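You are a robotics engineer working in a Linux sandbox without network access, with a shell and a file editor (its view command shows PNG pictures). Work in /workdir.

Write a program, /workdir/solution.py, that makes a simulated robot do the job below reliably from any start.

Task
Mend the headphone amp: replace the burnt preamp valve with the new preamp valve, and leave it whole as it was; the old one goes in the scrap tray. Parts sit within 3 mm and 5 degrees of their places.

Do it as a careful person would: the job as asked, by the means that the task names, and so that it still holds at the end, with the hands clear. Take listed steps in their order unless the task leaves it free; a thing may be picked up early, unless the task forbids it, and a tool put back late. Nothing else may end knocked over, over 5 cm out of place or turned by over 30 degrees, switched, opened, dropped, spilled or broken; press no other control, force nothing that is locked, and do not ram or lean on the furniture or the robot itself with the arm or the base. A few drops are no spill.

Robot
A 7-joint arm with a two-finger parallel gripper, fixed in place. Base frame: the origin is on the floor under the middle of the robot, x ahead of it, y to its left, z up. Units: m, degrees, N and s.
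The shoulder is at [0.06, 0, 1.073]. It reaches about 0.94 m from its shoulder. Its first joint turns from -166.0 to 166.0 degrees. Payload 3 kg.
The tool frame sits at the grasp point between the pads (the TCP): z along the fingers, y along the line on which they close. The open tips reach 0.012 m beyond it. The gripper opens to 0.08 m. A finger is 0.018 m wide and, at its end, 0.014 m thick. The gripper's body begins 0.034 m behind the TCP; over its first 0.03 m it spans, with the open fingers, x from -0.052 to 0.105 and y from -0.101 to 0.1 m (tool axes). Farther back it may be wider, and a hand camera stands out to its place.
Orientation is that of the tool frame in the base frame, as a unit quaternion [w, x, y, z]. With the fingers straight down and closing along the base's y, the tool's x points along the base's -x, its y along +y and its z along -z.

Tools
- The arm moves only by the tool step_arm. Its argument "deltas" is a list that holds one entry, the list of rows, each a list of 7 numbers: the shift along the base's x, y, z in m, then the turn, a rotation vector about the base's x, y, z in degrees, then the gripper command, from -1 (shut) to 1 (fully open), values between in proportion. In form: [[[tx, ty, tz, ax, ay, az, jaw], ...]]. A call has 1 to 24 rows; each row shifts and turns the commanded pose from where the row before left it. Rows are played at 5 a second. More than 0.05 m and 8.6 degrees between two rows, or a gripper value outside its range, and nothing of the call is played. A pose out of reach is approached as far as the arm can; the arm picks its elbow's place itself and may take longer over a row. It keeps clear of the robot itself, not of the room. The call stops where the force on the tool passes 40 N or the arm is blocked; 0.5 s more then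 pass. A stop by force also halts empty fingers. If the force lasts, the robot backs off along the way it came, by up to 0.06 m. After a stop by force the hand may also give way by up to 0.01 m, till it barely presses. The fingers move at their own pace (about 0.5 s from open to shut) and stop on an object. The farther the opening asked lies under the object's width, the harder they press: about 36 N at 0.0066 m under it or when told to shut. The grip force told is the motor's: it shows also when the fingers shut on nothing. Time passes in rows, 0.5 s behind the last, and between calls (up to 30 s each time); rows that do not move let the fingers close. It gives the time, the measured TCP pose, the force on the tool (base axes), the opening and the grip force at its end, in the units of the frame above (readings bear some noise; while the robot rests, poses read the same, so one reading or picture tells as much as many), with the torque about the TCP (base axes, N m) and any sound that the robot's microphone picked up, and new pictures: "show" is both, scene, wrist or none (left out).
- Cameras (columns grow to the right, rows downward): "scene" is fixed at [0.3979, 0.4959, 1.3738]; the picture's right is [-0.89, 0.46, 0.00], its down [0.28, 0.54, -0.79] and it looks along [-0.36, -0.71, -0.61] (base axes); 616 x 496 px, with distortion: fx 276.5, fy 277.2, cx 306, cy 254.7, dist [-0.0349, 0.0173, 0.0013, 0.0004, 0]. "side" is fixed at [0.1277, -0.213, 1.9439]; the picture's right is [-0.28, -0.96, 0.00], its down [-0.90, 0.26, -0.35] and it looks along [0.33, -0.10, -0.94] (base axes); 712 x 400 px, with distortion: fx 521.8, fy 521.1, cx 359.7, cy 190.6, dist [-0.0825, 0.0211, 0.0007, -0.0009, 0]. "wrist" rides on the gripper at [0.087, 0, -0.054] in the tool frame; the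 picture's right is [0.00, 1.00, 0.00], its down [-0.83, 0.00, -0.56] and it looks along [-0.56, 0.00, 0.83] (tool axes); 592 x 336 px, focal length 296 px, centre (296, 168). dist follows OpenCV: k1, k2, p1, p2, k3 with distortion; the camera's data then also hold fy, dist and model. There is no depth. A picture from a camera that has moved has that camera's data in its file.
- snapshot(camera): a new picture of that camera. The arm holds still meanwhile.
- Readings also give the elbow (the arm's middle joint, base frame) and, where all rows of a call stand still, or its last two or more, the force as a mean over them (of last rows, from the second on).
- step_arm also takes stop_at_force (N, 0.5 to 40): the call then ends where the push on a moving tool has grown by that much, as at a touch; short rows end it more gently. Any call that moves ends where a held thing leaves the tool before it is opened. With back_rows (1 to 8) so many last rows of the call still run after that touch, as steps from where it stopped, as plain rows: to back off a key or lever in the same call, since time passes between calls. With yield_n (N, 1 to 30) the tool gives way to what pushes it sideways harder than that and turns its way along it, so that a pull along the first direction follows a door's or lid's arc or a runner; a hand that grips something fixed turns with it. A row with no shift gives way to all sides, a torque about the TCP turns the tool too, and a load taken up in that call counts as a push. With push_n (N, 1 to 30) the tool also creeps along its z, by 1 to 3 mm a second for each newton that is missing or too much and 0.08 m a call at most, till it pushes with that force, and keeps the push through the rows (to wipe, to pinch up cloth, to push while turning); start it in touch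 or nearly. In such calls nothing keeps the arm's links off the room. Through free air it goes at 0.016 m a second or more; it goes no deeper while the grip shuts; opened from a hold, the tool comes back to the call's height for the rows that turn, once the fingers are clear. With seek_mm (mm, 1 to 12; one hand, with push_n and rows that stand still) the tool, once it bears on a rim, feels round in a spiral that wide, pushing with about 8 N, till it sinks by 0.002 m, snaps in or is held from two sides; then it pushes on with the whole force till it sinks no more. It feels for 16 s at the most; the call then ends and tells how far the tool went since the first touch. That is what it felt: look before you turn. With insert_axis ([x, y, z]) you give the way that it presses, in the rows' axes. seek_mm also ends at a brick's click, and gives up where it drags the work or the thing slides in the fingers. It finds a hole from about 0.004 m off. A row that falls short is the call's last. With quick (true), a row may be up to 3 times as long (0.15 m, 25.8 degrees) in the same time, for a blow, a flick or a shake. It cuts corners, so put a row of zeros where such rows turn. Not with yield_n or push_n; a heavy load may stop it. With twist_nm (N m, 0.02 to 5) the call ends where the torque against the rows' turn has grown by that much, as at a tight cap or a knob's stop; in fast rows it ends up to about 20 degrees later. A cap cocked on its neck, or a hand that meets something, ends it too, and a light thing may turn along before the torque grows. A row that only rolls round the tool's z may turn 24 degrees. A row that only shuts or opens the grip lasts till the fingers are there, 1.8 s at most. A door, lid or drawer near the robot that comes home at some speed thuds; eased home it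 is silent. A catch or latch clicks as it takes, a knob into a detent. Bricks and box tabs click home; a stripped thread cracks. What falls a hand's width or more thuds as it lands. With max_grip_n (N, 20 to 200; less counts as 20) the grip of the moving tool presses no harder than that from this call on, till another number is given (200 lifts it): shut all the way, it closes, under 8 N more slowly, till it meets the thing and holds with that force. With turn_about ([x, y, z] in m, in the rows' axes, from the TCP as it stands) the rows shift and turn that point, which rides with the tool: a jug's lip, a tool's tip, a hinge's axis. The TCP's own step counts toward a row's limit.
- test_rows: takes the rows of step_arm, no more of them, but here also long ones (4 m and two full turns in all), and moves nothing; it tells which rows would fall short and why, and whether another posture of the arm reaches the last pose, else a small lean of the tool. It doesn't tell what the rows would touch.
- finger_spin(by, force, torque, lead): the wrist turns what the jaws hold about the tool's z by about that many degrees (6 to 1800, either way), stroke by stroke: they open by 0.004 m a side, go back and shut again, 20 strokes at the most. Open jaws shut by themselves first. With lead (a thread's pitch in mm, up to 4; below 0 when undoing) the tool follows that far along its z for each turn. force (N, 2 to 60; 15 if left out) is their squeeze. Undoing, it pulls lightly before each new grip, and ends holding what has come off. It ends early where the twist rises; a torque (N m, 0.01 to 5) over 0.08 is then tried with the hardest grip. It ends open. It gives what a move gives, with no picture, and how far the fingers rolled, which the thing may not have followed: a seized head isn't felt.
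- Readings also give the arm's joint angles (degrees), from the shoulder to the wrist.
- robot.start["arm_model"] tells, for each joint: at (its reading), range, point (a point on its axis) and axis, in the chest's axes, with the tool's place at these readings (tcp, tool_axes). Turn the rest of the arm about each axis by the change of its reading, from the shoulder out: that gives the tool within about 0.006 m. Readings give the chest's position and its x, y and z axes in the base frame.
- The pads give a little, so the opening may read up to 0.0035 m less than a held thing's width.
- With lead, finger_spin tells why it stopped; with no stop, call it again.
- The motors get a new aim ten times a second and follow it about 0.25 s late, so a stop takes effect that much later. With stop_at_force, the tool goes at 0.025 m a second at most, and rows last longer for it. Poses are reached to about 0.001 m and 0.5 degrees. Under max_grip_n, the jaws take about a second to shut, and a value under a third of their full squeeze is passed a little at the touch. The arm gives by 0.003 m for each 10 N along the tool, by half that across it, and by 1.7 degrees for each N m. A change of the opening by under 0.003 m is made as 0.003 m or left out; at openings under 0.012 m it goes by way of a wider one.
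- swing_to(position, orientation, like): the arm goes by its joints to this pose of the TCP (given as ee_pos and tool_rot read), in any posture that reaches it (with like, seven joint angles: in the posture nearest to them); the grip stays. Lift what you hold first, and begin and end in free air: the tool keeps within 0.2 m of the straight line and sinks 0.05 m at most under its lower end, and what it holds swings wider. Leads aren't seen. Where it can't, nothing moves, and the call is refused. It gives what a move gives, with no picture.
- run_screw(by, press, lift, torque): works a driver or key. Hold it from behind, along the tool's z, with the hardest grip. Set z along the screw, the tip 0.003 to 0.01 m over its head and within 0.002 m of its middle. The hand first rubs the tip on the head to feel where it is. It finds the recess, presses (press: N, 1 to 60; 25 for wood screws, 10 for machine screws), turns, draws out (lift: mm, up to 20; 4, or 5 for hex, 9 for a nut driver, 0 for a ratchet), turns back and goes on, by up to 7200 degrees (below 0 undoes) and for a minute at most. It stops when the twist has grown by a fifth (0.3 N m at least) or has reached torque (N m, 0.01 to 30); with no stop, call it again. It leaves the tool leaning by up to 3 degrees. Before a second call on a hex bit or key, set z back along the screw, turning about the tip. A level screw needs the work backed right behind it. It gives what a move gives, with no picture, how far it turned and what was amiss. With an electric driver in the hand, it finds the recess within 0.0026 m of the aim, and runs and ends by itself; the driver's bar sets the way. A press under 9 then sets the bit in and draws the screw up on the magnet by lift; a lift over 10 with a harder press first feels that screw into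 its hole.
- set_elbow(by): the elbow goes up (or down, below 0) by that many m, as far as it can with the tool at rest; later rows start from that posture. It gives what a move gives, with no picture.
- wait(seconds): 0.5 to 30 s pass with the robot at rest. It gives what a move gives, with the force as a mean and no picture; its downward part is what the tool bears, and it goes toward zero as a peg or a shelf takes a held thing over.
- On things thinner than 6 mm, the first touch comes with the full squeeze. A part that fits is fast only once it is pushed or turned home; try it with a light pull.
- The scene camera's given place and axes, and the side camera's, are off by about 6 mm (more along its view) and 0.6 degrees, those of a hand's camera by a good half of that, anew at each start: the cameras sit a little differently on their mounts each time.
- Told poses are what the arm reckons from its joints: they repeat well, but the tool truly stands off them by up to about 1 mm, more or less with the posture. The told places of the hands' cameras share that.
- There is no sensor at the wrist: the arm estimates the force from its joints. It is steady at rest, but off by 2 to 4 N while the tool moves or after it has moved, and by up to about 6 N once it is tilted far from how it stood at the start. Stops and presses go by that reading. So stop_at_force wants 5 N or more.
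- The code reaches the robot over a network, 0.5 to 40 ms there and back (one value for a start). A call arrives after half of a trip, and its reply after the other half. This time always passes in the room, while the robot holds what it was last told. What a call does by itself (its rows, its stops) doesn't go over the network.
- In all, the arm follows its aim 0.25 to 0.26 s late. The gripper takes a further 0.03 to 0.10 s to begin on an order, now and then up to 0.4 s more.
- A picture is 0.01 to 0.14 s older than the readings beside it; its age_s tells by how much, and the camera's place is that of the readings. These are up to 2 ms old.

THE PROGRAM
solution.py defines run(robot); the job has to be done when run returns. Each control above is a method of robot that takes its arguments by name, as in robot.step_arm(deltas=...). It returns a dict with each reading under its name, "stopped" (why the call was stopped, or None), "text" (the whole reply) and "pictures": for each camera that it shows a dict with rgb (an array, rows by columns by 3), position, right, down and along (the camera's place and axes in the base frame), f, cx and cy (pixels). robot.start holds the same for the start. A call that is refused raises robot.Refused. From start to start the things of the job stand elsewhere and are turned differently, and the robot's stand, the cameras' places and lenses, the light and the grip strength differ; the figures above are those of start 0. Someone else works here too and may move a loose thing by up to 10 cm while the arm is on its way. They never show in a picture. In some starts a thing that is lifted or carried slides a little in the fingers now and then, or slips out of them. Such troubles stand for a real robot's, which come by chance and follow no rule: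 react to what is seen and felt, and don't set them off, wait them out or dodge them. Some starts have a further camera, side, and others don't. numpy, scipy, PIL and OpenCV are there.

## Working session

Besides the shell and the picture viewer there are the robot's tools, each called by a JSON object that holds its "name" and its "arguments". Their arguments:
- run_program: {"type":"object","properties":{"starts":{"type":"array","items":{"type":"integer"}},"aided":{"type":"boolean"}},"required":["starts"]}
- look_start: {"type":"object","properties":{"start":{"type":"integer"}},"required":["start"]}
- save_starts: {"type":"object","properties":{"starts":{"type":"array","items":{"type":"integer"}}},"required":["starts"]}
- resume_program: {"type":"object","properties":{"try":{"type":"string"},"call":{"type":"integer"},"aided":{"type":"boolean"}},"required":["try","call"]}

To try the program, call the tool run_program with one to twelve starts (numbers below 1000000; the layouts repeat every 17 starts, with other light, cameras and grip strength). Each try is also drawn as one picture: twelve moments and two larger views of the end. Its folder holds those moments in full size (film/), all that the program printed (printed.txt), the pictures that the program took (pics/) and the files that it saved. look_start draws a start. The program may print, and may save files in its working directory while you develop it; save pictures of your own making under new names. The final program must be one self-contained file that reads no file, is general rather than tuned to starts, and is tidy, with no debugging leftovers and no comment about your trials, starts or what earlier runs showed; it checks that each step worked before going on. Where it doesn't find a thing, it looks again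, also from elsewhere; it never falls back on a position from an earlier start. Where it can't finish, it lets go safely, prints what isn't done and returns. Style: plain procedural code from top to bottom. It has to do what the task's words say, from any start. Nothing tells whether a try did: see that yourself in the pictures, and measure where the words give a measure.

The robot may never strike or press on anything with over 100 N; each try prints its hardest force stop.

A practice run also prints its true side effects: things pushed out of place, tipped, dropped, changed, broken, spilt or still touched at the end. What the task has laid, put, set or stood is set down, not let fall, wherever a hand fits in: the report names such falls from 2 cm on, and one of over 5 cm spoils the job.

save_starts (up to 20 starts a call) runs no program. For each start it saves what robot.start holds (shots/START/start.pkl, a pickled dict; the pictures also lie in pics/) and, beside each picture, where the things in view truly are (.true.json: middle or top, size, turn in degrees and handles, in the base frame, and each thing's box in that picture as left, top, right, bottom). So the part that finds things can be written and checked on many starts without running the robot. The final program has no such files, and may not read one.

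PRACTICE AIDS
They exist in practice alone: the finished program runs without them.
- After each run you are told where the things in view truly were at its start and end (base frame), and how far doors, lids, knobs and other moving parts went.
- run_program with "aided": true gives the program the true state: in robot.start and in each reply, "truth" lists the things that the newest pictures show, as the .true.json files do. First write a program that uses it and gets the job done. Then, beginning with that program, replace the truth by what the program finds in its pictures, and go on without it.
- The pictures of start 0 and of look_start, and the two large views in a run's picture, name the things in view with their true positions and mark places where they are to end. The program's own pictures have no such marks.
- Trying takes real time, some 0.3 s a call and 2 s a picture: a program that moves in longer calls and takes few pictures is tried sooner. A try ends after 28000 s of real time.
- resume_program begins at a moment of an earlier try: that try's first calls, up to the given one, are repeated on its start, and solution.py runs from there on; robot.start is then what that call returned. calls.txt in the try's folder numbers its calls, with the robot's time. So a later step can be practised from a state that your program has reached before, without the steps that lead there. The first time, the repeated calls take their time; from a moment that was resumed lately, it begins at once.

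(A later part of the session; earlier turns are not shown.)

```bash
cd /workdir && cat src/c_arm.py src/d_look.py
```

```text
# ---------------------------------------------------------------- the arm

CRUISE = 1.05  # height at which the empty hand crosses the bench
SLOW_BELOW = 0.92  # height from which on it feels its way down
CELL = 0.005   # of the plan of the bench


def note(reply):
    w, *xyz = reply["tool_rot"]
    S["tool"] = pose(reply["ee_pos"], Rotation.from_quat([*xyz, w]).as_rotvec(degrees=True))
    S["gap"] = reply["finger_gap"]
    return reply


def forward(joints):
    """The tool's pose at these joint angles, with each joint's axis and place."""
    arm, T = S["arm"], pose(S["chest"])
    axes, points = [], []
    for axis, point, angle in zip(arm["axis"], arm["point"], joints - arm["at"]):
        axes.append(T[:3, :3] @ axis)
        points.append(carry(T, point))
        link = pose(turn=axis * angle)
        link[:3, 3] = point - link[:3, :3] @ point
        T = T @ link
    tool = pose(arm["tcp"])
    tool[:3, :3] = arm["tool_axes"].T
    return T @ tool, np.array(axes), np.array(points)


def posture(T):
    """The elbow-up joint angles for a pose of the tool, and their least distance from a stop."""
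    limits = S["arm"]["range"]
    joints = np.array([heading(T[:3, 3] - S["shoulder"]), 20, 0, 115, 0, 45, 0])
    twist = Rotation.from_matrix(forward(joints)[0][:3, :3].T @ T[:3, :3]).as_quat()
    joints[6] = 2 * heading(twist[[3, 2]])
    for _ in range(40):
        now, axes, points = forward(joints)
        error = np.r_[(T - now)[:3, 3], 0.3 * np.radians(turn_between(now, T))]
        J = np.vstack([np.cross(axes, now[:3, 3] - points).T, 0.3 * axes.T])
        J[:, 2] = 0
        change = J.T @ np.linalg.solve(J @ J.T + 1e-4 * np.eye(6), error)
        joints += np.degrees(change / max(1, np.abs(change).max() / 0.4))
        if np.linalg.norm(error) < 0.001:
            joints[6] = (joints[6] - limits[6].mean() + 180) % 360 - 180 + limits[6].mean()
            return joints, np.minimum(joints - limits[:, 0], limits[:, 1] - joints).min()
    return joints, 0


def wrist_angle(T):
    return posture(T)[0][6]


def play(rows, **options):
    """Play rows of the arm; tells why they were stopped, if they were."""
    for i in range(0, len(rows), 24):
        reply = note(S["robot"].step_arm(deltas=[rows[i:i + 24]], **options))
        if reply["stopped"]:
            return reply["stopped"]
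    return None


def still(count):
    return [[0, 0, 0, 0, 0, 0, S["jaw"]]] * count


def glide(*path, step=0.04, **options):
    """Move the tool in straight lines through these poses."""
    rows = []
    for A, B in zip((S["tool"],) + path, path):
        shift, turn = (B - A)[:3, 3], turn_between(A, B)
        count = int(max(np.linalg.norm(shift) / step, np.linalg.norm(turn) / 7)) + 1
        rows += [[*map(float, np.r_[shift, turn] / count), S["jaw"]]] * count
    return play(rows, **options)


def set_jaws(opening):
    S["jaw"] = float(np.clip(opening / 0.04 - 1, -1, 1))
    play(still(3), max_grip_n=30)


def at_cruise(T):
    return raised(T, max(0, CRUISE - T[2, 3]))


def route(goal, *vias):
    """Poses on the straight way to the goal, which turn as the joints would, clear of their stops."""
    start, end = posture(S["tool"])[0], posture(goal)[0]
    corners = np.array([S["tool"][:3, 3], *vias, goal[:3, 3]])
    way = np.r_[0, np.linalg.norm(np.diff(corners, axis=0), axis=1).cumsum()]
    path = []
    for share in np.linspace(0, 1, int(max(way[-1] / 0.015, np.abs(end - start).max() / 5)) + 2):
        path.append(forward(start + share * (end - start))[0])
        path[-1][:3, 3] = [np.interp(share * way[-1], way, line) for line in corners.T]
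    return path


def hazard():
    """Per cell of the plan, how bad it is to carry the held thing there.

    Worst are the bench's edge and the amp, where it would be lost if it fell, and the ends of reach.
    """
    inland = cv2.distanceTransform(np.uint8(bench_top()), cv2.DIST_L2, 5) * CELL
    unhandy = np.abs(np.linalg.norm(S["plan"] - S["shoulder"][:2], axis=2) - 0.6) > 0.2
    clutter = skyline([held()]) - TABLE + np.float32(1.0) * (relief(["amp"]) > 0)
    clutter = cv2.dilate(clutter, disc(0.04 if held() == "guard" else 0.01))
    return 0.03 + clutter + np.exp(-(inland / 0.08) ** 1.5) + 2 * unhandy


def toll(start, ends, hazards):
    """The hazard summed along the straight ways from a point to each of several others."""
    passed = [hazards[cells(start + share * (ends - start))] for share in np.linspace(0, 1, 30)]
    return np.linalg.norm((ends - start)[:, :2], axis=1) * np.mean(passed, axis=0)


def detour(start, end, hazards):
    """The toll of the safest way between two points, and the point at which that way bends."""
    spots = plan_grid((0, 0), 0.3, 0.02).reshape(-1, 2)
    vias = (start + end) / 2 + np.c_[spots, np.zeros(len(spots))]
    tolls = toll(start, vias, hazards) + toll(end, vias, hazards) + 1e-3 * np.hypot(*spots.T)
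    return tolls.min(), vias[tolls.argmin()]


def travel(goal):
    """Rise, swing over into the elbow-up posture for the goal, and come down; an empty hand opens."""
    there = at_cruise(goal)
    stopped = glide(at_cruise(S["tool"])) if S["tool"][2, 3] < CRUISE - 0.005 else None
    if not stopped:
        *xyz, w = Rotation.from_matrix(there[:3, :3]).as_quat().tolist()
        try:
            stopped = note(S["robot"].swing_to(position=there[:3, 3].tolist(), orientation=[w, *xyz],
                                               like=posture(there)[0].tolist()))["stopped"]
        except S["robot"].Refused:
            stopped = glide(*route(there))
    if not held():
        S["jaw"] = 1.0
    check_arrival(goal, stopped or glide(goal))


def ferry(goal, over_deck=False):
    """Carry the held thing to over a pose of the tool, no higher than it takes to clear the rest.

    The way over the deck, between the socket and a porch, is level and is known to clear the amp.
    """
    heights = skyline([held()] + riding_on("amp") * over_deck)
    vias = [] if over_deck else detour(S["tool"][:3, 3], goal[:3, 3], hazard())[1:]
    path = route(goal, *vias)
    swept = [wires(wrist_at(T) + hand_at(T, S["gap"]) + [(held(), where(held(), T))]) for T in path]
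    lifts = np.array([0.02 + np.max(heights[cells(p)] - p[:, 2]) for p in swept])
    no_lower = slice(None) if over_deck else [0, -1]
    lifts[no_lower] = lifts[no_lower].clip(0)
    levels, steps = lifts + [T[2, 3] for T in path], np.arange(len(path))
    levels = np.max(levels - 0.015 * (np.abs(steps - steps[:, None]) - 1).clip(0), axis=1)
    path = [raised(T, z - T[2, 3]) for T, z in zip(path, levels)]
    check_arrival(path[-1], glide(*path, step=0.022))


def check_arrival(goal, stopped):
    check_hold()
    if stopped:
        raise Trouble(f"the arm was {stopped}")
    if not close(S["tool"], goal, 0.01, 4):
        raise Trouble("the arm fell short")


def check_hold():
    """If what was held has left the fingers, note where that happened."""
    name = held()
    if name and S["gap"] < S["width"] - 0.006:
        PLACE[name] = ("room", where(name))
        doubt(name)
        raise Trouble(f"the {TITLE[name]} slipped out of the fingers")


# ---------------------------------------------------------------- room to move

def wire(model):
    """Points along the edges of a model."""
    return np.vstack([np.linspace(a, b, int(np.linalg.norm(b - a) / s["radius"] * 10) + 2)
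                      for s in model for a, b in s["ends"]])


WIRE = {name: wire(MODEL[name]) for name in ("wrist", "hand", "jaw", *SEAT)}


def hand_at(tool, opening):
    return [("hand", tool)] + [("jaw", tool @ yawed(a) @ pose((0, opening / 2, 0))) for a in (0, 180)]


def wrist_at(tool):
    _, axes, points = forward(posture(tool)[0])
    return [("wrist", pose(points[5], Rotation.align_vectors(axes[5], UP)[0].as_rotvec(degrees=True)))]


def wires(bodies):
    return np.vstack([carry(T, WIRE[name]) for name, T in bodies])


def distance_to(bodies, points, limit):
    """The least distance from points to bodies (below 0 inside one), up to a limit."""
    for name, T in bodies:
        own = carry(inv(T), points)
        own = own[((own > POINTS[name].min(0) - limit) & (own < POINTS[name].max(0) + limit)).all(1)]
        for s in MODEL[name] if len(own) else ():
            near = own[np.linalg.norm(own - s["centre"], axis=1) < s["radius"] + limit]
            if len(near):
                limit = min(limit, (near @ s["planes"][:, :3].T + s["planes"][:, 3]).max(1).min())
    return limit


def chart(views):
    """Add to the plan of the bench where it has been seen, and where seen bare."""
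    for view in views:
        bench, _, in_view = backdrop(view, riding_on("tool")[1:])
        seen = on_plane(view, np.dstack([bench * in_view, in_view]), S["plan"], TABLE)
        S["chart"] = np.maximum(S["chart"], seen)
    bare, seen = np.moveaxis(cv2.blur(S["chart"], (3, 3)), 2, 0)
    S["bare"] = bare > 0.4
    S["blocked"] = cv2.morphologyEx(((seen > 0.5) & ~S["bare"]).astype(np.uint8),
                                    cv2.MORPH_OPEN, np.ones((27, 27)))


def cells(points):
    """The rows and columns of the plan's cells under these points."""
    indices = np.rint((points[:, :2] - S["plan"][0, 0]) / CELL).astype(int)
    return tuple(indices.clip(0, len(S["plan"]) - 1).T)


def disc(radius):
    return cv2.getStructuringElement(cv2.MORPH_ELLIPSE, (2 * round(radius / CELL) + 1,) * 2)


def relief(names):
    """Per cell of the plan, the height that these things reach there, or 0."""
    heights = np.zeros(S["plan"].shape[:2], np.float32)
    for name in names:
        for s in MODEL[name]:
            points = carry(where(name), s["points"])
            rim = cv2.convexHull(np.int32(cells(points)[::-1]).T.copy())
            heights = np.maximum(heights, cv2.fillConvexPoly(0 * heights, rim, points[:, 2].max()))
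    return heights


def beside_work(points):
    """How far points lie outside the sector, seen from the shoulder, in which the fixtures stand."""
    spokes = np.moveaxis(points[..., :2] - S["shoulder"][:2], -1, 0)
    bearings = [heading(middle(fixture) - S["shoulder"]) for fixture in FIXTURES]
    outside = heading(spokes) - np.clip(heading(spokes), min(bearings), max(bearings))
    return np.hypot(*spokes) * np.radians(np.abs(outside))


def bench_top():
    """The cells of the plan that may lie on the bench, and not on furniture next to it."""
    wide = cv2.morphologyEx(np.uint8(S["bare"]), cv2.MORPH_OPEN, disc(0.02)) | (relief(FIXTURES) > 0)
    return (cv2.morphologyEx(wide, cv2.MORPH_CLOSE, disc(0.04)) > 0) & (beside_work(S["plan"]) < 0.28)


def skyline(apart_from):
    """Per cell of the plan, the height to keep above; what is neither known nor bare counts 12 cm."""
    unknown = cv2.dilate(relief(PLACE), disc(0.06)) == 0
    strange = cv2.morphologyEx(np.uint8(unknown & ~S["bare"]), cv2.MORPH_OPEN, disc(0.01))
    heights = np.maximum(relief(set(PLACE) - set(apart_from)), TABLE + np.where(strange, 0.12, 0.012))
    return cv2.dilate(heights, disc(0.015))


def overhang(points):
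    """The share of these points that lie low over something large that is not the bare bench."""
    off_amp = np.linalg.norm(points[:, :2] - middle("amp")[:2], axis=1) > 0.2
    return np.mean(S["blocked"][cells(points)] * (points[:, 2] < CRUISE - 0.03) * off_amp)


def room_around(parts, apart_from, wanted):
    """The least gap, up to 4 cm, from parts of the arm to bench and things; 0 if less than wanted."""
    points = wires(parts)
    others = [(n, where(n)) for n in PLACE if n not in (apart_from, held())]
    room = min(points[:, 2].min() - TABLE, 0.04)
    if room > wanted:
        room = distance_to(others, points, room)
    if room > wanted:
        room = distance_to(parts, np.vstack([carry(T, POINTS[n]) for n, T in others]), room)
    return room * (room > wanted)


def awkwardness(tool, opening, apart_from=None, wanted=0.0015):
    """A cost for coming down to a pose of the hand; infinite if it would touch or is out of reach."""
    parts = hand_at(tool, opening)
    room = room_around(parts, apart_from, wanted)
    margin = min(posture(T)[1] for T in (tool, at_cruise(tool))) if room else 0
    way_down = [("hand", raised(tool, height)) for height in (0.02, 0.05)]
    if margin < 10 or not room_around(way_down + wrist_at(tool), apart_from, 0.005):
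        return np.inf
    bumps = sum(np.linalg.norm((B - tool)[:2, 3]) < 0.02 and np.linalg.norm(turn_between(B, tool)) < 25
                for B in S["bumps"])
    return 0.008 / room + 30 / margin + 30 * overhang(wires(parts)) + 5 * bumps


# ---------------------------------------------------------------- looking

# The agreement with close pictures from which on a thing counts as found.
CONVINCING = dict(amp=0.4, tray=0.4, board=0.5, guard=0.35, shield=0.33, new=0.37, old=0.3)


def photograph():
    picture = note(S["robot"].step_arm(deltas=[still(2)], show="wrist"))["pictures"]["wrist"]
    axes = np.column_stack([picture[key] for key in ("right", "down", "along")])
    tool, rgb = S["tool"].copy(), picture["rgb"].astype(np.float32)
    tool[:3, :3] = Rotation.from_matrix(axes @ MOUNT[:3, :3].T).as_matrix()
    return dict(rgb=rgb, tones=tones(rgb), tool=tool, gap=S["gap"], f=picture["f"],
                centre=np.array([picture["cx"], picture["cy"]]) - 0.5)


def aimed(target, distance, bearing, dip):
    """The pose of the tool whose camera looks at the target along this bearing and dip."""
    cam = pose(target) @ yawed(bearing) @ pose(turn=(0, 90 + dip, 0)) @ pose((0, 0, -distance))
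    return cam @ yawed(90) @ inv(MOUNT)


def pictures_from(stations):
    views = []
    for tool in stations:
        travel(tool)
        views.append(photograph())
    return views


def survey(shift=0):
    """Pictures of the whole bench from high up."""
    bearings = sorted(np.arange(-54, 55, 27) + shift, reverse=bool(S["tool"][1, 3] > 0))
    foot = S["shoulder"] * (1, 1, 0)
    spots = [foot + carry(yawed(b), (0.65 - shift / 300, 0, TABLE)) for b in bearings]
    S["survey"] = pictures_from([aimed(spot, 0.52, b, 75) for spot, b in zip(spots, bearings)])
    if "bench colour" not in S:
        learn_bench_colour(S["survey"])
    chart(S["survey"])


def close_views(target, count, distance):
    """Pictures of a place from bearings far apart; with no distance given, from cruising height.

    Stations from which the present search has already looked are passed over, if others will do.
    """
    stations = []
    for bearing in range(0, 360, 20):
        highest = (CRUISE + 0.055 - target[2]) / np.sin(np.radians(60))
        for far in np.linspace(distance, highest, 4) if distance and not held() else [highest]:
            tool = aimed(target, far, bearing, 60)
            cost = awkwardness(tool, 0.08, wanted=0.03)
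            if cost < 2.5 and beside_work((tool @ MOUNT)[:3, 3]) < 0.28:
                used = any(close(tool, T, 0.08, 25) for T in S["stations"])
                stations.append((cost + 5 * far + used, bearing, tool))
                break
    if len(stations) < count:
        return []

    def demerit(choice):
        apart = np.radians([a[1] - b[1] for a, b in itertools.combinations(choice, 2)])
        alike = 1 / (0.05 + np.sin(apart / 2) ** 2) + 2 * np.cos(apart) ** 2
        return sum(map(first, choice)) + alike.sum()

    chosen = [tool for _, _, tool in min(itertools.combinations(stations, count), key=demerit)]
    S["stations"] += chosen
    views = pictures_from(sorted(chosen, key=wrist_angle, reverse=bool(wrist_angle(S["tool"]) > -45)))
    chart(views)
    return views


def calibrate(views):
    """Find how the camera sits on the hand, from pictures of the amp from afar and from near."""
    reaches = (18, 18, 14, 14, 11, 9, 7, 5, 3, 2, 2)
    if agreement("amp", views, ON_BENCH, reaches, True) > CONVINCING["amp"]:
        views = views + close_views(middle("amp"), 4, 0.23)
        if agreement("amp", views, ON_BENCH, reaches[-5:], True) > CONVINCING["amp"]:
            return True
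    S["mount"] = MOUNT
    return False


def best_match(name, views):
    """The best agreement and pose of a thing where it is thought to be or, if that is poor, nearby."""
    aim = middle(name)
    best = polish(name, views, *weigh(name, views, where(name)))
    if best[0] < CONVINCING[name] + 0.15:
        rivals = [weigh(name, views, where(frame) @ home) for frame, home in HOMES.get(name, ())]
        rivals += recognise(name, views, aim, 0.16 if name in FIXTURES else 0.25)
        best = max(best, polish(name, views, *max(rivals, key=first)), key=first)
    return best


def examine(name, trusted):
    """Look where a thing is thought to be, and round about; tells whether it was found.

    The hand only goes low for a look at a place where the thing has been seen.
    """
    uncalibrated = S["mount"] is MOUNT
    for _ in range(4):
        aim = middle(name)
        views = close_views(aim, 2 if name in FIXTURES and not uncalibrated else 3,
                            0.24 if trusted and name not in FIXTURES else None)
        if not views:
            return False
        score, T = best_match(name, views)
        PLACE[name] = ("room", T)
        centred = np.linalg.norm(middle(name) - aim) < 0.05
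        if centred and uncalibrated:
            return calibrate(views)
        if score < CONVINCING[name] * (1 if centred else 0.4):
            return False
        if centred and (trusted or name in FIXTURES):
            return True
        trusted = score > CONVINCING[name]
    return False


def guesses(name):
    """Where to look for a thing, near first and then everywhere, and whether it is likely there."""
    known = bool(PLACE[name][1][:3, 3].any())
    centre, radius = (middle(name), 0.5) if known else (S["shoulder"] + (0.45, 0, 0), 0.8)
    if known:
        yield where(name), True
    elif name == "new":
        yield recognise(name, S["survey"], middle("board"), 0.16)[0][1], True
    for shift in (None, 9, -9)[known:]:
        if shift is not None:
            survey(shift)
        found, tried = recognise(name, S["survey"], centre, radius, 8), []
        least = max(0.7 * found[0][0], 0.45 * CONVINCING[name] * (name in FIXTURES))
        for score, T in found:
            if score > least and all(np.linalg.norm((T - F)[:3, 3]) > 0.08 for F in tried):
                tried.append(T)
                yield T, False


def sits(name, home):
    """Whether a part is at this pose, but for turns that leave it looking the same."""
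    off = inv(home) @ where(name)
    twist = np.degrees(abs(off[1, 0])) if name == "guard" else 0
    shift = np.linalg.norm(carry(off, MIDDLE[name]) - MIDDLE[name])
    return shift < 0.002 and max(lean(off), twist) < 3.5


def locate(name):
    """Find a thing afresh, and note what it sits on or in."""
    before, across = PLACE[name], where(name)[:3, 0]
    for T, trusted in guesses(name):
        PLACE[name] = ("room", T)
        if examine(name, trusted):
            break
    else:
        PLACE[name] = before
        raise Trouble(f"the {TITLE[name]} is not to be found")
    S["unsure"].remove(name)
    S["stations"].clear()
    if name == "guard" and where(name)[:3, 0] @ across < 0:
        PLACE[name] = ("room", where(name) @ yawed(180))
    for frame, home in HOMES.get(name, ()):
        if sits(name, where(frame) @ home):
            PLACE[name] = (frame, home)
    in_tray = inv(where("tray")) @ where(name)
    if name == "old" and (np.abs(carry(in_tray, MIDDLE[name])) < (0.048, 0.043, 0.035)).all():
        PLACE[name] = ("tray", in_tray)


def still_there(name, view):
    """Check a thing against a last picture before the hand goes down, and refine its place."""
    before = PLACE[name]
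    score = agreement(name, [view], ON_BENCH, (6, 4, 2, 2))
    if score < 0.7 * CONVINCING[name] or np.linalg.norm((PLACE[name][1] - before[1])[:3, 3]) > 0.005:
        PLACE[name] = before
        doubt(name)
        raise Trouble(f"the {TITLE[name]} is not where it was")


def check_in_fingers(name, view):
    """Find how the held thing sits in the fingers: as it was gripped, or slid down or swung round."""
    gripped = PLACE[name][1]
    down = -view["tool"][2, :3]
    scored = []
    for drop, swing in itertools.product((0, 0.005, 0.01, 0.015), (0, -4, 4, -8, 8, -14, 14)):
        PLACE[name] = ("tool", pose(down * (drop, 0, drop), (0, swing, 0)) @ gripped)
        score = agreement(name, [view], IN_FINGERS)
        scored.append((score - 0.1 * bool(scored) - 0.003 * abs(swing) - 3 * drop, PLACE[name]))
        if scored[0][0] > 0.55:
            break
    PLACE[name] = max(scored, key=first)[1]
```

```bash
cd /workdir && cat src/a_models.py; cat tmp/paths.py; cat tmp/o33.py
```

```text
"""Mend the headphone amp: swap the burnt preamp valve for the new one.

The new valve is first stood up in the holder on its board, so that it can be taken from
above. Then guard and shield are set aside, the burnt valve is laid in the scrap tray, and
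new valve, shield and guard go onto the amp. Everything is found with the hand camera, by
matching simple solid models of the parts to colours and edges. Each step is checked by
sight or touch; if a thing has slipped or been moved, it is found again and the next step
is chosen from where everything then is.
"""
import functools
import itertools
import operator

import cv2
import numpy as np
from scipy.spatial import ConvexHull
from scipy.spatial.transform import Rotation

TABLE = 0.74  # height of the bench top
UP = np.array([0.0, 0.0, 1.0])

S = {}       # the robot, its last reading, the camera's mount, the map of the bench
PLACE = {}   # thing -> (frame, pose in it); a frame is "room", "tool" or another thing


class Trouble(Exception):
    """A step did not go as planned; the job is taken up again from a fresh look."""


# ---------------------------------------------------------------- poses (4 x 4, metres)

inv = np.linalg.inv
first = operator.itemgetter(0)


def unit(v):
    return np.asarray(v, float) / np.linalg.norm(v, axis=-1, keepdims=True)


def pose(shift=(0, 0, 0), turn=(0, 0, 0)):
    """A pose from a position and a rotation vector in degrees."""
    T = np.eye(4)
    T[:3, :3] = cv2.Rodrigues(np.radians(np.array(turn, float)))[0]
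    T[:3, 3] = shift
    return T


def yawed(degrees):
    return pose(turn=(0, 0, degrees))


def raised(T, height):
    return pose((0, 0, height)) @ T


def carry(T, points):
    return np.asarray(points) @ T[:3, :3].T + T[:3, 3]


def turn_between(A, B):
    return Rotation.from_matrix(B[:3, :3] @ A[:3, :3].T).as_rotvec(degrees=True)


def close(A, B, distance, degrees):
    return (np.linalg.norm((B - A)[:3, 3]) <= distance
            and np.linalg.norm(turn_between(A, B)) <= degrees)


def heading(v):
    return np.degrees(np.arctan2(v[1], v[0]))


def lean(T):
    """The angle between a pose's z axis and the vertical."""
    return np.degrees(np.arccos(np.clip(T[2, 2], -1, 1)))


def where(name, tool=None):
    """The pose of a thing in the room."""
    if name == "room":
        return np.eye(4)
    if name == "tool":
        return S["tool"] if tool is None else tool
    frame, T = PLACE[name]
    return where(frame, tool) @ T


def middle(name):
    return carry(where(name), MIDDLE[name])


def turned(name, T, turn):
    """A thing's pose after a turn about its middle."""
    pivot = pose(carry(T, MIDDLE[name]))
    return pivot @ pose(turn=turn) @ inv(pivot) @ T


def over_bench(name):
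    """The height of a thing's lowest point over the bench."""
    return carry(where(name), POINTS[name])[:, 2].min() - TABLE


def riding_on(name):
    """A thing and all that sits on it."""
    return [name] + [n for n, (frame, _) in PLACE.items() if frame == name]


def held():
    return next(iter(riding_on("tool")[1:]), None)


def doubt(name):
    """Mark a thing, and the light things that lie loose near it, for a fresh look."""
    S["unsure"] |= {name} | {n for n in riding_on("room")[1:]
                             if n != "amp" and np.linalg.norm((middle(n) - middle(name))[:2]) < 0.1}


# ---------------------------------------------------------------- the parts (millimetres)

MOUNT = pose((0.0866, 0, -0.0536), (0, -34.21, 0)) @ yawed(90)  # the hand camera, as told


def block(x, y, z, rounding=0):
    corners = np.array(list(itertools.product(
        *[(min(side) + rounding, max(side) - rounding) for side in (x, y, z)])), float)
    if not rounding:
        return corners
    ball = unit([v for v in itertools.product(range(3), repeat=3) if max(v) == 2])
    return np.vstack([c + rounding * ball * np.sign(c - corners.mean(0)) for c in corners])


def lathe(profile, x=0, y=0, sides=24):
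    """A round body about an upright axis, from (height, radius) pairs."""
    a = np.arange(sides) * 2 * np.pi / sides
    return np.vstack([np.c_[x + r * np.cos(a), y + r * np.sin(a), np.full(sides, z)]
                      for z, r in profile])


def drum(bottom, top, radius, x=0, y=0):
    return lathe([(bottom, radius), (top, radius)], x, y)


def bar(y, z):
    return lathe([(-84.5, 1.7), (84.5, 1.7)], y, z, 12)[:, [2, 0, 1]]


def solid(paint, points):
    """The convex hull of the points, with its planes and edges, in metres."""
    points = points / 1000
    hull = ConvexHull(points)
    normals = hull.equations[:, :3]
    edges = np.array([[*np.delete(face, k), i, j]
                      for i, face in enumerate(hull.simplices)
                      for k, j in enumerate(hull.neighbors[i])
                      if j > i and normals[i] @ normals[j] < 0.9999])
    centre = points.mean(0)
    return dict(paint=paint, ends=points[edges[:, :2]], sides=normals[edges[:, 2:]],
                planes=np.unique(hull.equations.round(7), axis=0), points=points,
                centre=centre, radius=np.linalg.norm(points - centre, axis=1).max())


def valve(body, cap):
    return [("black", lathe([(0, 2.2), (2.5, 3.9), (8, 3.9)])), ("black", drum(8, 18.1, 10.6)),
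            (body, drum(18.1, 40.7, 10.2)), (cap, lathe([(40.7, 10.2), (48.5, 10.2), (55.5, 7.5)]))]


def shapes():
    """Each thing stands on z = 0. The amp's origin is under its preamp socket, y to its back."""
    amp = [("brass", block((-99.6, 99.6), (-38.8, 91), (4.5, 49.9), 2)),
           ("blue", drum(50, 85.3, 11.6, 0, 68)),
           ("knob", drum(-50.8, -38.8, 11.4, 68.2, 26.6)[:, [0, 2, 1]]),
           ("china", drum(50, 59, 12.2)), ("bore", drum(58, 59.05, 4.2))]
    guard = [("black", bar(0, 88.1)), ("handle", block((-21.6, 21.6), (-5.8, 5.8), (90, 111), 2))]
    board = [("ply", block((-41, 41), (-41, 41), (0, 6))),
             ("table", drum(6, 18, 14.1)), ("hole", drum(17, 18.05, 4.2))]
    tray = [("red", block((-52, 52), (-47, 47), (0, 4)))]
    for s in (-1, 1):
        amp += [("walnut", block((s * 99.6, s * 107.3), (-39.2, 91.5), (3.7, 51.1))),
                ("black", block((s * 36.3, s * 87.8), (46.4, 85.7), (45, 92), 6.2)),
                ("chrome", block((s * 80.7, s * 89.8), (-31.7, 31.7), (50, 57))),
                ("china", drum(50, 58.6, 12.2, s * 52)), ("black", drum(58.6, 68.8, 13, s * 52)),
                ("glass", drum(68.8, 108, 13.1, s * 52)),
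                ("chrome", lathe([(108, 13.1), (113.8, 13.1), (122.5, 9.6)], s * 52)),
                ("chrome", drum(122.5, 127, 1.5, s * 52))]
        guard += [("black", block((s * 84.5, s * 87.7), (-27.9, 27.9), (0, 91.9)))]
        guard += [("black", bar(s * 25, 21.9 + 22.1 * k)) for k in range(4)]
        board += [("table", block((s * 41, s * 45), (-45, 45), (0, 9))),
                  ("table", block((-41, 41), (s * 41, s * 45), (0, 9)))]
        tray += [("red", block((s * 51, s * 54.5), (-46, 46), (3, 24.2))),
                 ("red", block((-51, 51), (s * 46, s * 49.5), (3, 24.2)))]
    shield = [("mirror", drum(0, 65.9, 15.6)), ("lid", drum(65.9, 66, 15.6)),
              ("bore", drum(65, 66.05, 7.1)), ("bore", drum(-0.05, 1, 14))]
    pad = block((-11, 11), (-2, 17), (-12, 13))
    finger = [("finger", pad),
              ("finger", np.vstack([pad[pad[:, 2] < 0], block((-13, 13), (0, 30), (-40, -30))]))]
    tip = block((-9.5, 9.5), (0, 14), (-12, 12))
    jaw = [("finger", tip),
           ("finger", np.vstack([tip[tip[:, 2] < 0], block((-11, 11), (0, 30), (-40, -30))]))]
    hand = [("hand", block((-36, 36), (-106, 106), (-100, -33))),
            ("hand", block((-55, -32), (-17, 17), (-80, -43))),
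            ("hand", block((-45, 45), (-94, 94), (-162, -100))), ("hand", drum(-295, -100, 58)),
            ("hand", carry(pose(1000 * MOUNT[:3, 3], (0, -34, 0)), block(*[(-16, 16)] * 3)))]
    return dict(amp=amp, guard=guard, shield=shield, board=board, tray=tray,
                finger=finger, jaw=jaw, hand=hand, wrist=[("hand", drum(-135, 135, 58))],
                new=valve("glass", "chrome"), old=valve("soot", "white"))


MODEL = {name: [solid(*part) for part in parts] for name, parts in shapes().items()}
POINTS = {name: np.vstack([s["points"] for s in model]) for name, model in MODEL.items()}
MIDDLE = {name: (p.min(0) + p.max(0)) / 2 for name, p in POINTS.items()}
TITLE = dict(amp="amp", guard="valve guard", shield="valve shield", board="valve board",
             tray="scrap tray", new="new valve", old="burnt valve")

# Height of each part's foot over the bench when it is home on the amp, or in the board's holder.
SEAT = dict(guard=0.05, shield=0.05, old=0.051, new=0.051)
HOLDER = pose((0, 0, 0.010))
HOMES = {name: [("amp", pose((0, 0, SEAT[name])))] for name in SEAT}
HOMES["new"].append(("board", HOLDER))
# The lift out of its seat from which a part can be drawn off the amp level.
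HEADROOM = dict(guard=0.072, shield=0.072, old=0.016, new=0.016)

FIXTURES = ("amp", "tray", "board")
COVERS = ("guard", "shield")
VALVES = ("old", "new")
ROUND = ("shield", *VALVES)


def resting(name, tilt=(0, 0, 0), level=TABLE):
    """The pose of a thing that is tilted so and rests on a level top, its middle over the origin."""
    T = pose(turn=tilt)
    x, y, _ = carry(T, MIDDLE[name])
    return pose((-x, -y, level - min(carry(T, POINTS[name])[:, 2].min(), 0))) @ T


# How each thing may be found, and after how many degrees of turning it looks the same again.
STANCES = {name: [(resting(name), symmetry)] for name, symmetry in zip(FIXTURES, (360, 180, 90))}
STANCES.update({name: [(resting(name, (0, tilt, 0), TABLE + level), 360 if tilt else 10)
                       for tilt in (0, 90) for level in (0.002, 0.05)] for name in ROUND})
STANCES["shield"].append((resting("shield", (0, 180, 0)), 10))

# Colours relative to the bench, as logarithms of (brightness, red/green, green/blue): mean, spread.
COLOUR = dict(
    table=((0, 0, 0), (0.4, 0.055, 0.11)), brass=((0, -0.17, -0.14), (0.45, 0.05, 0.09)),
    black=((-0.9, -0.2, -0.32), (0.38, 0.07, 0.1)), blue=((-0.57, -0.36, -0.8), (0.45, 0.11, 0.22)),
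    walnut=((-0.55, 0.05, -0.07), (0.3, 0.07, 0.12)), knob=((-0.7, -0.08, -0.19), (0.3, 0.08, 0.12)),
    handle=((-0.4, 0.06, -0.06), (0.35, 0.09, 0.12)), glass=((-0.35, -0.21, -0.3), (0.28, 0.06, 0.1)),
    chrome=((-0.35, -0.17, -0.27), (0.5, 0.09, 0.14)), lid=((0.1, -0.21, -0.29), (0.45, 0.06, 0.09)),
    hole=((-0.9, 0.02, -0.03), (0.45, 0.15, 0.18)), bore=((-0.95, -0.1, -0.13), (0.5, 0.13, 0.17)),
    ply=((0.25, -0.13, -0.13), (0.25, 0.04, 0.06)), red=((-0.5, 0.7, -0.3), (0.45, 0.25, 0.1)),
    china=((0.2, -0.19, -0.25), (0.35, 0.05, 0.08)), white=((0.35, -0.19, -0.25), (0.35, 0.07, 0.1)),
    soot=((-0.9, -0.03, -0.03), (0.4, 0.1, 0.15)))
TO_TONES = np.array([[1 / 3, 1 / 3, 1 / 3], [1, -1, 0], [0, 1, -1]])
LOG_RGB = {paint: inv(TO_TONES) @ mean for paint, (mean, _) in COLOUR.items()}
exec(open('sh.py').read())
"""dry run of the six carries, with no robot"""
TRACK=[]
def glide(*path,**k):
    for T in path:
        n=int(np.linalg.norm((T-S['tool'])[:3,3])/.01)+1; A=S['tool']
        for s in np.arange(1,n+1)/n:
            B=T.copy(); B[:3,3]=A[:3,3]+s*(T-A)[:3,3]; S['tool']=B
            if held(): TRACK.append((held(),*middle(held())[:2],over_bench(held())))
def travel(goal): S['tool']=goal
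def set_jaws(o): S['gap']=o if o else S['width']-.001
def photograph(): return None
def still_there(*a): pass
def check_in_fingers(*a): pass
def feel_down(tool,step): glide(tool); return True
def lower(name,place,tool): glide(tool); return True
def dry(tag):
    cached2(tag); PLACE['new']=('board',HOLDER); S['gap']=.08; S['jaw']=1; tracks=[]
    while undone():
        TRACK.clear(); name,place=next_move(); move(name,place); tracks.append((name,np.array([t[1:] for t in TRACK])))
        for frame,home in HOMES[name]:
            if sits(name,where(frame)@home): PLACE[name]=(frame,home)
        if place=='tray': PLACE[name]=('tray',inv(where('tray'))@where(name))
        S['unsure']=set()
    return tracks
if __name__=='__main__':
    ims=[]
    for tag in [t for t in TAGS2 if t[-2:] in sys.argv[1].split(',')]:
        tracks=dry(tag); im=planpic(sc=4); room=cv2.distanceTransform(np.uint8(bench_top()),cv2.DIST_L2,5)*CELL
        for name,p in tracks:
            for q in p: cv2.circle(im,px(q,4),2 if q[2]<.05 else 4,dict(guard=(0,0,255),shield=(0,255,0),old=(255,255,255),new=(255,0,255))[name],1)
            print(tag[-2:],name,f'length {np.linalg.norm(np.diff(p,axis=0),axis=1).sum():.2f} least room {room[cells(p)].min():.3f} top {p[:,2].max():.3f}')
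        c=px(middle('amp')*.6+middle('board')*.4,4); im=np.pad(im,((400,400),(400,400),(0,0)))[c[1]+120:c[1]+680,c[0]+120:c[0]+680][::-1,::-1].copy()
        cv2.putText(im,tag[-2:],(3,18),0,.6,(0,255,0),2); ims.append(im)
    tile(ims,3)
exec(open('sh.py').read())
run='runs/033_start33'; vs=setup(run,45); views=vs[43:46]; S['survey']=vs[:5]
print({k:(v[0],(middle(k)*1000).round()) for k,v in PLACE.items()})
T=pose((.743,.003,.790)); s,T=weigh('old',views,T); print(s,T[:3,3],lean(T),colour_match('old',views),exposure('old',views))
tile([crop(v,'old',4,500,500,ov) for ov in (0,1) for v in views],3)
PLACE['old']=('room',pose((.7277,-.0368,.826)))
for P in search('old',views,middle('old'),.25,5):
    s,Q=weigh('old',views,P); print(np.rint(carry(inv(where('amp')),carry(P,MIDDLE['old']))*1000),round(lean(P)),f'{s:.2f}')
```

```bash
cd /workdir && cat src/b_vision.py
```

```text
# ---------------------------------------------------------------- pictures and models

# How far a fit may move a thing along, and turn it about, the axes of its frame (mm, degrees).
ON_BENCH = (30, 30, 0.03, 0.003, 0.003, 20)
FREE = (15, 15, 5, 10, 10, 20)
IN_FINGERS = (0.2, 0.02, 0.6, 0.01, 0.4, 0.01)
MOUNT_SLACK = (2, 2, 3, 0.2, 0.2, 0.2)


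def camera(view):
    return view["tool"] @ S["mount"]


def project(view, cam, points):
    q = carry(inv(cam), points)
    return q[..., :2] / np.maximum(q[..., 2:], 1e-3) * view["f"] + view["centre"]


def rays(view, pixels):
    along = np.c_[(pixels - view["centre"]) / view["f"], np.ones(len(pixels))]
    return unit(along) @ camera(view)[:3, :3].T


def sample(image, pixels):
    """Values of an image at an array of pixel positions; 0 outside of it."""
    grid = pixels.reshape(len(pixels), -1, 2).astype(np.float32)
    return cv2.remap(image, grid, None, cv2.INTER_LINEAR).reshape(pixels.shape[:-1] + image.shape[2:])


def scene(view, names):
    """Models and poses of these things, and of the fingers, when the picture was taken."""
    fingers = [view["tool"] @ yawed(a) @ pose((0, view["gap"] / 2, 0)) for a in (0, 180)]
    return ([(MODEL[n], where(n, view["tool"])) for n in names]
            + [(MODEL["finger"], T) for T in fingers])


def cast(bodies, eye, directions):
    """Distance to, and paint of, what each ray meets first."""
    depth = np.full(len(directions), np.inf)
    paint = np.full(len(directions), "table", dtype="U8")
    for model, T in bodies:
        origin, d = carry(inv(T), eye), directions @ T[:3, :3]
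        for s in model:
            m = s["centre"] - origin
            near = np.flatnonzero(m @ m - (d @ m) ** 2 < s["radius"] ** 2)
            if len(near):
                slope = d[near] @ s["planes"][:, :3].T + 1e-12
                t = -(s["planes"] @ [*origin, 1]) / slope
                enter = np.where(slope < 0, t, 0).max(1)
                hit = (enter < np.where(slope > 0, t, np.inf).min(1)) & (enter < depth[near])
                depth[near[hit]], paint[near[hit]] = enter[hit], s["paint"]
    return depth, paint


def outline(view, name):
    """Points on the visible borders between the paints of a thing and of what sits on it.

    Gives the points in the room, the borders' normals in the picture and the paints either side.
    """
    cam = camera(view)
    eye = cam[:3, 3]
    points, tangents = [], []
    for model, T in scene(view, riding_on(name))[:-2]:
        for s in model:
            facing = np.einsum("ekj,ej->ek", s["sides"], carry(inv(T), eye) - s["ends"][:, 0]) > 0
            sharp = (s["sides"][:, 0] * s["sides"][:, 1]).sum(1) < 0.5
            ends = carry(T, s["ends"][(facing[:, 0] != facing[:, 1]) | (facing.all(1) & sharp)])
            spans = np.diff(project(view, cam, ends), axis=1)[:, 0]
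            length = np.linalg.norm(spans, axis=1).clip(0, 900)
            marks = np.arange(1, length.sum(), 1 if s["radius"] < 0.008 else 2.5)
            i = np.searchsorted(length.cumsum(), marks)
            back = (length.cumsum()[i] - marks) / length[i]
            points.append(ends[i, 1] - back[:, None] * (ends[i, 1] - ends[i, 0]))
            tangents.append(unit(ends[i, 1] - ends[i, 0]))
    points, tangents = np.vstack(points), np.vstack(tangents)
    pixels = project(view, cam, points)
    inside = ((pixels > 4) & (pixels < np.array(view["rgb"].shape[1::-1]) - 5)).all(1)
    points, tangents, pixels = points[inside], tangents[inside], pixels[inside]
    normals = unit(project(view, cam, points + 1e-4 * tangents) - pixels)[:, ::-1] * [1, -1]
    depth, paint = cast(scene(view, PLACE), eye,
                        rays(view, np.vstack([pixels - normals, pixels + normals, pixels])))
    depth, paint = depth.reshape(3, -1), paint.reshape(3, -1)
    seen = ((depth[2] > np.linalg.norm(points - eye, axis=1) - 0.0015)
            & (paint != "finger").all(0) & (paint[0] != paint[1]))
    return points[seen], normals[seen], paint[:2, seen]


def find_edges(view, pixels, normals, paints, reach):
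    """For each outline point, the offset along its normal to the matching edge, and its weight."""
    offsets = np.arange(-reach - 1.5, reach + 1.6, 0.5)
    across = offsets[:, None, None] * normals[:, None, None]
    along = np.array([[-1], [0], [1]]) * (normals[:, ::-1] * [1, -1])[:, None, None]
    profile = sample(view["rgb"], pixels[:, None, None] + across + along).mean(2)
    change = (profile[:, 4:] - profile[:, :-4]) / (profile.mean(1, keepdims=True) + 8)
    offsets = offsets[3:-3]
    before, after = [np.array([LOG_RGB.get(p, np.full(3, np.nan)) for p in side]) for side in paints]
    known = np.linalg.norm(after - before, axis=1) > 0.7
    strength = np.linalg.norm(change, axis=2)
    strength[known] = np.einsum("nsc,nc->ns", change[known], unit((after - before)[known]))
    left, centre, right = strength[:, :-2], strength[:, 1:-1], strength[:, 2:]
    peaks = ((centre >= left) & (centre > right)) * np.sqrt(centre.clip(0, 0.8))
    rows = np.arange(len(pixels))
    expected = np.zeros(len(pixels))
    if reach > 4:  # the shift of the whole outline on which most points agree
        shifts = np.array([s for s in itertools.product(range(-reach, reach + 1), repeat=2)
                           if np.hypot(*s) <= reach])
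        columns = np.rint(2 * (shifts @ normals.T + reach)).astype(int)
        votes = cv2.GaussianBlur(peaks, (9, 1), 2)[rows, columns]
        expected = normals @ shifts[votes.sum(1).argmax()]
    best = (peaks * np.exp(-0.7 * ((offsets - expected[:, None]) / min(reach, 4)) ** 2)).argmax(1)
    a, b, c = left[rows, best], centre[rows, best], right[rows, best]
    between = 0.25 * np.clip((a - c) / np.minimum(a - 2 * b + c, -1e-6), -1, 1)
    return offsets[best] + between, (peaks[rows, best] > 0) * np.clip((b - 0.05) / 0.2, 0, 1)


def fit(name, views, slack, reaches, calibrate=False):
    """Move a thing (and the camera's mount) till its outline lies on the pictures' edges.

    Returns the share of the outline that is borne out.
    """
    frame, start = PLACE[name]
    pivot, mount = pose(carry(start, MIDDLE[name])), S["mount"]
    slack = np.array(slack + (MOUNT_SLACK if calibrate else ()), float)
    if name in ROUND and lean(start) < 30:
        slack[5] = 0.01

    def placed(x):
        return pivot @ pose(x[:3] / 1000, x[3:6]) @ inv(pivot) @ start

    def mounted(x):
        return mount @ pose(x[6:9] / 1000, x[9:]) if calibrate else mount

    def misses(x):
        found = []
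        for view, own, target, normals, _ in matches:
            points = carry(where(frame, view["tool"]) @ placed(x), own)
            pixels = project(view, view["tool"] @ mounted(x), points)
            found.append(((pixels - target) * normals).sum(1))
        return np.concatenate(found)

    x, stiffness = np.zeros(len(slack)), np.diag(slack ** -2.0)
    for reach in reaches:
        matches = []
        for view in views:
            points, normals, paints = outline(view, name)
            if len(points) > 10:
                pixels = project(view, camera(view), points)
                offsets, weights = find_edges(view, pixels, normals, paints, reach)
                matches.append((view, carry(inv(where(name, view["tool"])), points),
                                pixels + offsets[:, None] * normals, normals, weights))
        if not matches:
            return 0.0
        weights = np.concatenate([m[-1] for m in matches])
        for scale in (reach, reach / 2, reach / 3):
            miss = misses(x)
            J = np.column_stack([(misses(x + 0.01 * e) - miss) / 0.01 for e in np.eye(len(x))])
            weighted = J.T * (weights / (1 + (miss / scale) ** 2))
            x = x - np.linalg.solve(weighted @ J + stiffness, weighted @ miss + stiffness @ x)
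        PLACE[name], S["mount"] = (frame, placed(x)), mounted(x)
    return float(np.mean(weights * (np.abs(misses(x)) < 1.2)))


# ---------------------------------------------------------------- searching by colour

def tones(rgb):
    return (np.log(cv2.GaussianBlur(rgb, (0, 0), 0.8) + 8) @ TO_TONES.T).astype(np.float32)


def learn_bench_colour(views):
    """The bench is the commonest wooden colour in the pictures."""
    pixels = np.vstack([view["tones"][::4, ::4].reshape(-1, 3) for view in views])
    colour = np.array([4.6, 0.33, 0.46])
    for _ in range(12):
        weights = np.exp(-0.5 * (((pixels - colour) / (0.35, 0.05, 0.08)) ** 2).sum(1))
        colour = weights @ pixels / weights.sum()
    S["bench colour"] = colour


def likeness(colours, paint):
    """How much each colour looks like this paint (0 to 1)."""
    mean, spread = COLOUR[paint]
    return np.exp(-0.35 * (((colours - S["bench colour"] - mean) / spread) ** 2).sum(-1))


def colour_match(name, views):
    """How well a thing's paints agree with the pictures where it is thought to be (0 to 1)."""
    found = {}
    for view in views:
        pixels = project(view, camera(view), carry(where(name, view["tool"]), POINTS[name]))
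        low, high = np.clip([pixels.min(0), pixels.max(0)], 1, np.array(view["rgb"].shape[1::-1]) - 2)
        pixels = np.stack(np.meshgrid(*np.linspace(low, high, 50).T), -1).reshape(-1, 2)
        eye, directions = camera(view)[:3, 3], rays(view, pixels)
        depth, paints = cast(scene(view, PLACE), eye, directions)
        own = np.isfinite(depth) & (cast(scene(view, [name])[:1], eye, directions)[0] <= depth)
        if lean(where(name, view["tool"])) > 30:  # bright metal takes its colour from what it faces
            paints = np.select([paints == "lid", paints == "mirror"], ["mirror", "chrome"], paints)
        for paint in set(paints[own]) & set(COLOUR):
            colours = sample(view["tones"], pixels[own & (paints == paint)])
            found.setdefault(paint, []).extend(likeness(colours, paint))
    shares = [np.mean(like) + 0.02 for like in found.values() if len(like) > 20]
    return float(np.exp(np.mean(np.log(shares)))) if shares else 0.0


def backdrop(view, names):
    """Per pixel: how well the bench explains it, how well these things do, and if it is in view."""
    height, width = view["rgb"].shape[:2]
    grid = np.stack(np.meshgrid(np.arange(1, width, 3), np.arange(1, height, 3)), -1)
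    depth, paints = cast(scene(view, names), camera(view)[:3, 3], rays(view, grid.reshape(-1, 2)))
    depth, paints = [a.reshape(grid.shape[:2]).repeat(3, 0).repeat(3, 1) for a in (depth, paints)]
    depth, paints = [np.pad(a, (0, 2), "edge")[:height, :width] for a in (depth, paints)]
    bench = likeness(view["tones"], "table")
    things = np.isfinite(depth).astype(float)
    for paint in set(paints[np.isfinite(depth)]) & set(COLOUR) - {"table"}:
        things[paints == paint] = likeness(view["tones"][paints == paint], paint)
    in_view = cv2.erode((depth > 0.12).astype(np.float32), np.ones((9, 9)))
    return bench, things, in_view


def plan_grid(centre, radius, step):
    axis = np.arange(-radius, radius, step)
    return np.stack(np.meshgrid(centre[0] + axis, centre[1] + axis, indexing="ij"), -1)


def on_plane(view, image, grid, height):
    """A picture as it falls on a level plane."""
    points = np.dstack([grid, np.full(grid.shape[:2], height)])
    return sample(image.astype(np.float32), project(view, camera(view), points))


def spread_out(points, count):
    """Some of the points, as far from each other as can be."""
    chosen, distance = [], np.linalg.norm(points - points.mean(0), axis=1)
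    for _ in range(count):
        chosen.append(points[distance.argmax()])
        distance = np.minimum(distance, np.linalg.norm(points - chosen[-1], axis=1))
    return np.array(chosen)


def stencil(name, stance):
    """Points where each paint of a thing shows from above, and points on and around the whole."""
    bodies = [(MODEL[n], stance @ inv(where(name)) @ where(n)) for n in riding_on(name)]
    corners = carry(stance, POINTS[name])
    spots = np.linspace(corners.min(0) - 0.011, corners.max(0) + 0.011, 80)
    spots = np.stack(np.meshgrid(spots[:, 0], spots[:, 1], corners[:, 2].min()), -1).reshape(-1, 3)
    eye = corners.mean(0) + 5 * UP
    directions = unit(spots - eye)
    depth, paints = cast(bodies, eye, directions)
    hit = np.isfinite(depth)
    spots[hit] = eye + directions[hit] * depth[hit, None]
    paints[paints == "mirror"] = "lid"
    areas = {paint: paints == paint for paint in sorted(set(paints[hit]) - {"table"})}
    areas.update(whole=paints != "table", around=~hit)
    cores = {key: cv2.erode(area.reshape(80, 80).astype(np.uint8), np.ones((3, 3))).ravel() > 0
             for key, area in areas.items()}
    return {key: spread_out(spots[core], 24 if key in COLOUR else 60)
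            for key, core in cores.items() if core.sum() > 12}


def distinct(poses, count):
    """The first few of these poses that differ from each other."""
    found = []
    for T in poses:
        if len(found) < count and not any(close(T, F, 0.015, 25) for F in found):
            found.append(T)
    return found


def overlap(views):
    """How many of these pictures should show a place."""
    return 1 if views is S["survey"] else len(views)


def search(name, views, centre, radius, count):
    """The poses near the centre at which the thing's colours match best, in any of its stances."""
    extent = np.ptp(POINTS[name], axis=0).max()
    step = 0.004 if extent > 0.1 or radius > 0.3 else 0.0025
    pad = int(extent / step) + 8
    grid = plan_grid(centre, radius + pad * step, step)
    size = len(grid) - 2 * pad
    ground = relief(set(FIXTURES) - {name}) + (0 if name in FIXTURES else 9 * ~bench_top())
    ground = ground[cells(grid[pad:-pad, pad:-pad].reshape(-1, 2))].reshape(size, size)
    backdrops = [backdrop(view, [n for n in PLACE if n not in riding_on(name)]) for view in views]

    @functools.cache
    def picture(key, k):
        bench, things, in_view = backdrops[k]
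        if key in COLOUR:
            like = likeness(views[k]["tones"], key) * (1 - 0.8 * things)
        else:
            explained = np.maximum(bench, things)
            like = explained if key == "around" else (1 - explained) ** 2
        return np.dstack([like * in_view, in_view])

    @functools.cache
    def layer(key, height):
        seen = np.array([on_plane(view, picture(key, k), grid, height) for k, view in enumerate(views)])
        total = seen.sum(0)
        return seen.max(0) if key == "around" else total / np.maximum(total[..., 1:], overlap(views))

    poses = []
    for stance, symmetry in STANCES[name]:
        spots, peaks = stencil(name, stance), []
        buried = ground > carry(stance, MIDDLE[name])[2]
        for yaw in range(0, symmetry, 10):
            score = -99.0 * buried
            for key, points in spots.items():
                offsets = np.rint(carry(yawed(yaw), points)[:, :2] / step).astype(int) + pad
                mean = sum(layer(key, round(z / 0.006) * 0.006)[i:i + size, j:j + size]
                           for (i, j), z in zip(offsets, points[:, 2])) / len(points)
                like = (mean[..., 0] + 0.02) / (0.6 * mean[..., 1] + 0.4)
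                score += np.log(like) / (len(spots) - 2 if key in COLOUR else 1)
            tops = np.argwhere(score == cv2.dilate(score, np.ones((9, 9))))
            for i, j in tops[np.argsort(-score[tuple(tops.T)])[:count]]:
                peaks.append((score[i, j], pose((*grid[i + pad, j + pad], 0)) @ yawed(yaw) @ stance))
        poses += distinct([T for _, T in sorted(peaks, key=first, reverse=True)], count)
    return poses


def search_bars(name, views, centre, radius, count):
    """The poses near the centre, tilted any way, in which the guard's bars lie on thin black lines."""
    bars = [np.linspace(s["centre"] - (0.08, 0, 0), s["centre"] + (0.08, 0, 0), 7)
            for s in MODEL[name] if np.ptp(s["points"][:, 0]) > 0.1]
    ends = list(itertools.product((-0.086, 0.086), (-0.024, 0, 0.024), (0.004, 0.032, 0.06, 0.088)))
    own = np.vstack(bars + ends) - MIDDLE[name]
    blacks = []
    for view in views:
        bench, things, in_view = backdrop(view, set(PLACE) - {name})
        unexplained = (1 - bench) * (1 - things) * in_view
        blacks.append(np.float32(likeness(view["tones"], "black") * unexplained))

    def turns(x):
        return Rotation.from_euler("xyz", x[..., 3:], degrees=True)

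    def merit(x, blur):
        axes = turns(x).as_matrix().transpose(0, 2, 1)
        points = own @ axes + x[:, None, :3]
        total = -20 * (TABLE - points[..., 2].min(1)).clip(0) - (axes[:, 2, 2] < -0.3)
        for view, black in zip(views, blacks):
            fine, coarse = [cv2.GaussianBlur(black, (0, 0), b) for b in (blur, 3 * blur + 3)]
            total += sample(fine - coarse, project(view, camera(view), points)).mean(1)
        return total

    grid = plan_grid(centre, radius, 0.01)
    dark = sum(on_plane(view, cv2.blur(black, (25, 25)), grid, TABLE + 0.04)
               for view, black in zip(views, blacks))
    spots = grid.reshape(-1, 2)
    odds = dark.ravel().clip(0, 0.6) ** 2 * bench_top()[cells(spots)] + 1e-9
    chance = np.random.default_rng(0)
    x = np.c_[chance.choice(spots, 30000, p=odds / odds.sum()),
              chance.uniform((TABLE + 0.025, -105, -4, 0), (TABLE + 0.07, 105, 4, 180), (30000, 4))]
    x[::2, 2] += SEAT[name] * (relief(["amp"])[cells(x[::2])] > 0)
    for blur in np.geomspace(4, 1, 24):
        x = x[np.argsort(-merit(x, blur))[:int(100 * blur)]]
        jitter = chance.normal(size=(len(x), 16, 6)) * (0.0012, 0.0012, 0.0012, 2.5, 0.6, 1)
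        tries = x[:, None] + jitter * blur
        tries[:, 0], tries[:, 1] = x, x + (0, 0, 0, 180, 0, 0)
        x = tries[np.arange(len(x)), merit(tries.reshape(-1, 6), blur).reshape(len(x), -1).argmax(1)]
    return distinct([pose(best[:3], turns(best).as_rotvec(degrees=True)) @ pose(-MIDDLE[name])
                     for best in x[np.argsort(-merit(x, 1))]], 2 * count)


def agreement(name, views, slack, reaches=(9, 6, 4, 2, 2), calibrate=False):
    """Fit a thing to the pictures and tell how well edges and colours then agree (0 to 1)."""
    return fit(name, views, slack, reaches, calibrate) * colour_match(name, views) ** 0.5


def exposure(name, views):
    """The share of a thing's corners that the pictures show, hidden by no other thing."""
    points, free = carry(where(name), POINTS[name]), []
    for view in views:
        cam = camera(view)
        sights = points - cam[:3, 3]
        depth, _ = cast(scene(view, set(PLACE) - set(riding_on(name))), cam[:3, 3], unit(sights))
        pictured = (np.abs(project(view, cam, points) - view["centre"]) < view["centre"]).all(1)
        free.extend((depth > np.linalg.norm(sights, axis=1) - 0.003)[pictured])
    return sum(free) / max(len(free), overlap(views) * len(points))


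def weigh(name, views, T):
    """The agreement that a thing reaches when fitted from this pose, and the pose that it comes to.

    A pose inside a fixture or the other valve counts for nothing, one hidden or afloat for little.
    """
    PLACE[name] = ("room", T)
    score = agreement(name, views, ON_BENCH if name in FIXTURES else FREE)
    score *= min(1, exposure(name, views) / 0.7)
    valves = [n for n in VALVES if name in VALVES and n not in S["unsure"]]
    solids = [(n, where(n)) for n in (*FIXTURES, *valves) if n != name]
    if middle(name)[2] < TABLE + 0.005 or distance_to(solids, middle(name)[None], 0) < 0:
        return 0, where(name)
    afloat = max(0, distance_to(solids, carry(where(name), POINTS[name]), over_bench(name)))
    return score * np.exp(-(afloat / 0.02) ** 2), raised(where(name), max(0, -over_bench(name)))


def polish(name, views, score, T):
    """The best agreement and pose among a fit and new fits from that pose turned a little each way."""
    for turn in np.kron(np.eye(3)[::-1], [[10], [-10]]) if name not in FIXTURES else ():
        score, T = max((score, T), weigh(name, views, turned(name, T, turn)), key=first)
    return score, T


def recognise(name, views, centre, radius, count=5):
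    """Agreements and poses near the centre that may explain the pictures, the best first."""
    poses = (search_bars if name == "guard" else search)(name, views, centre, radius, count)
    scored = [weigh(name, views, T) for T in poses]
    best = max(scored, key=first)[1]
    scored += [weigh(name, views, turned(name, best, (0, 0, turn))) for turn in (90, 180, 270)]
    return sorted(scored, key=first, reverse=True)
```

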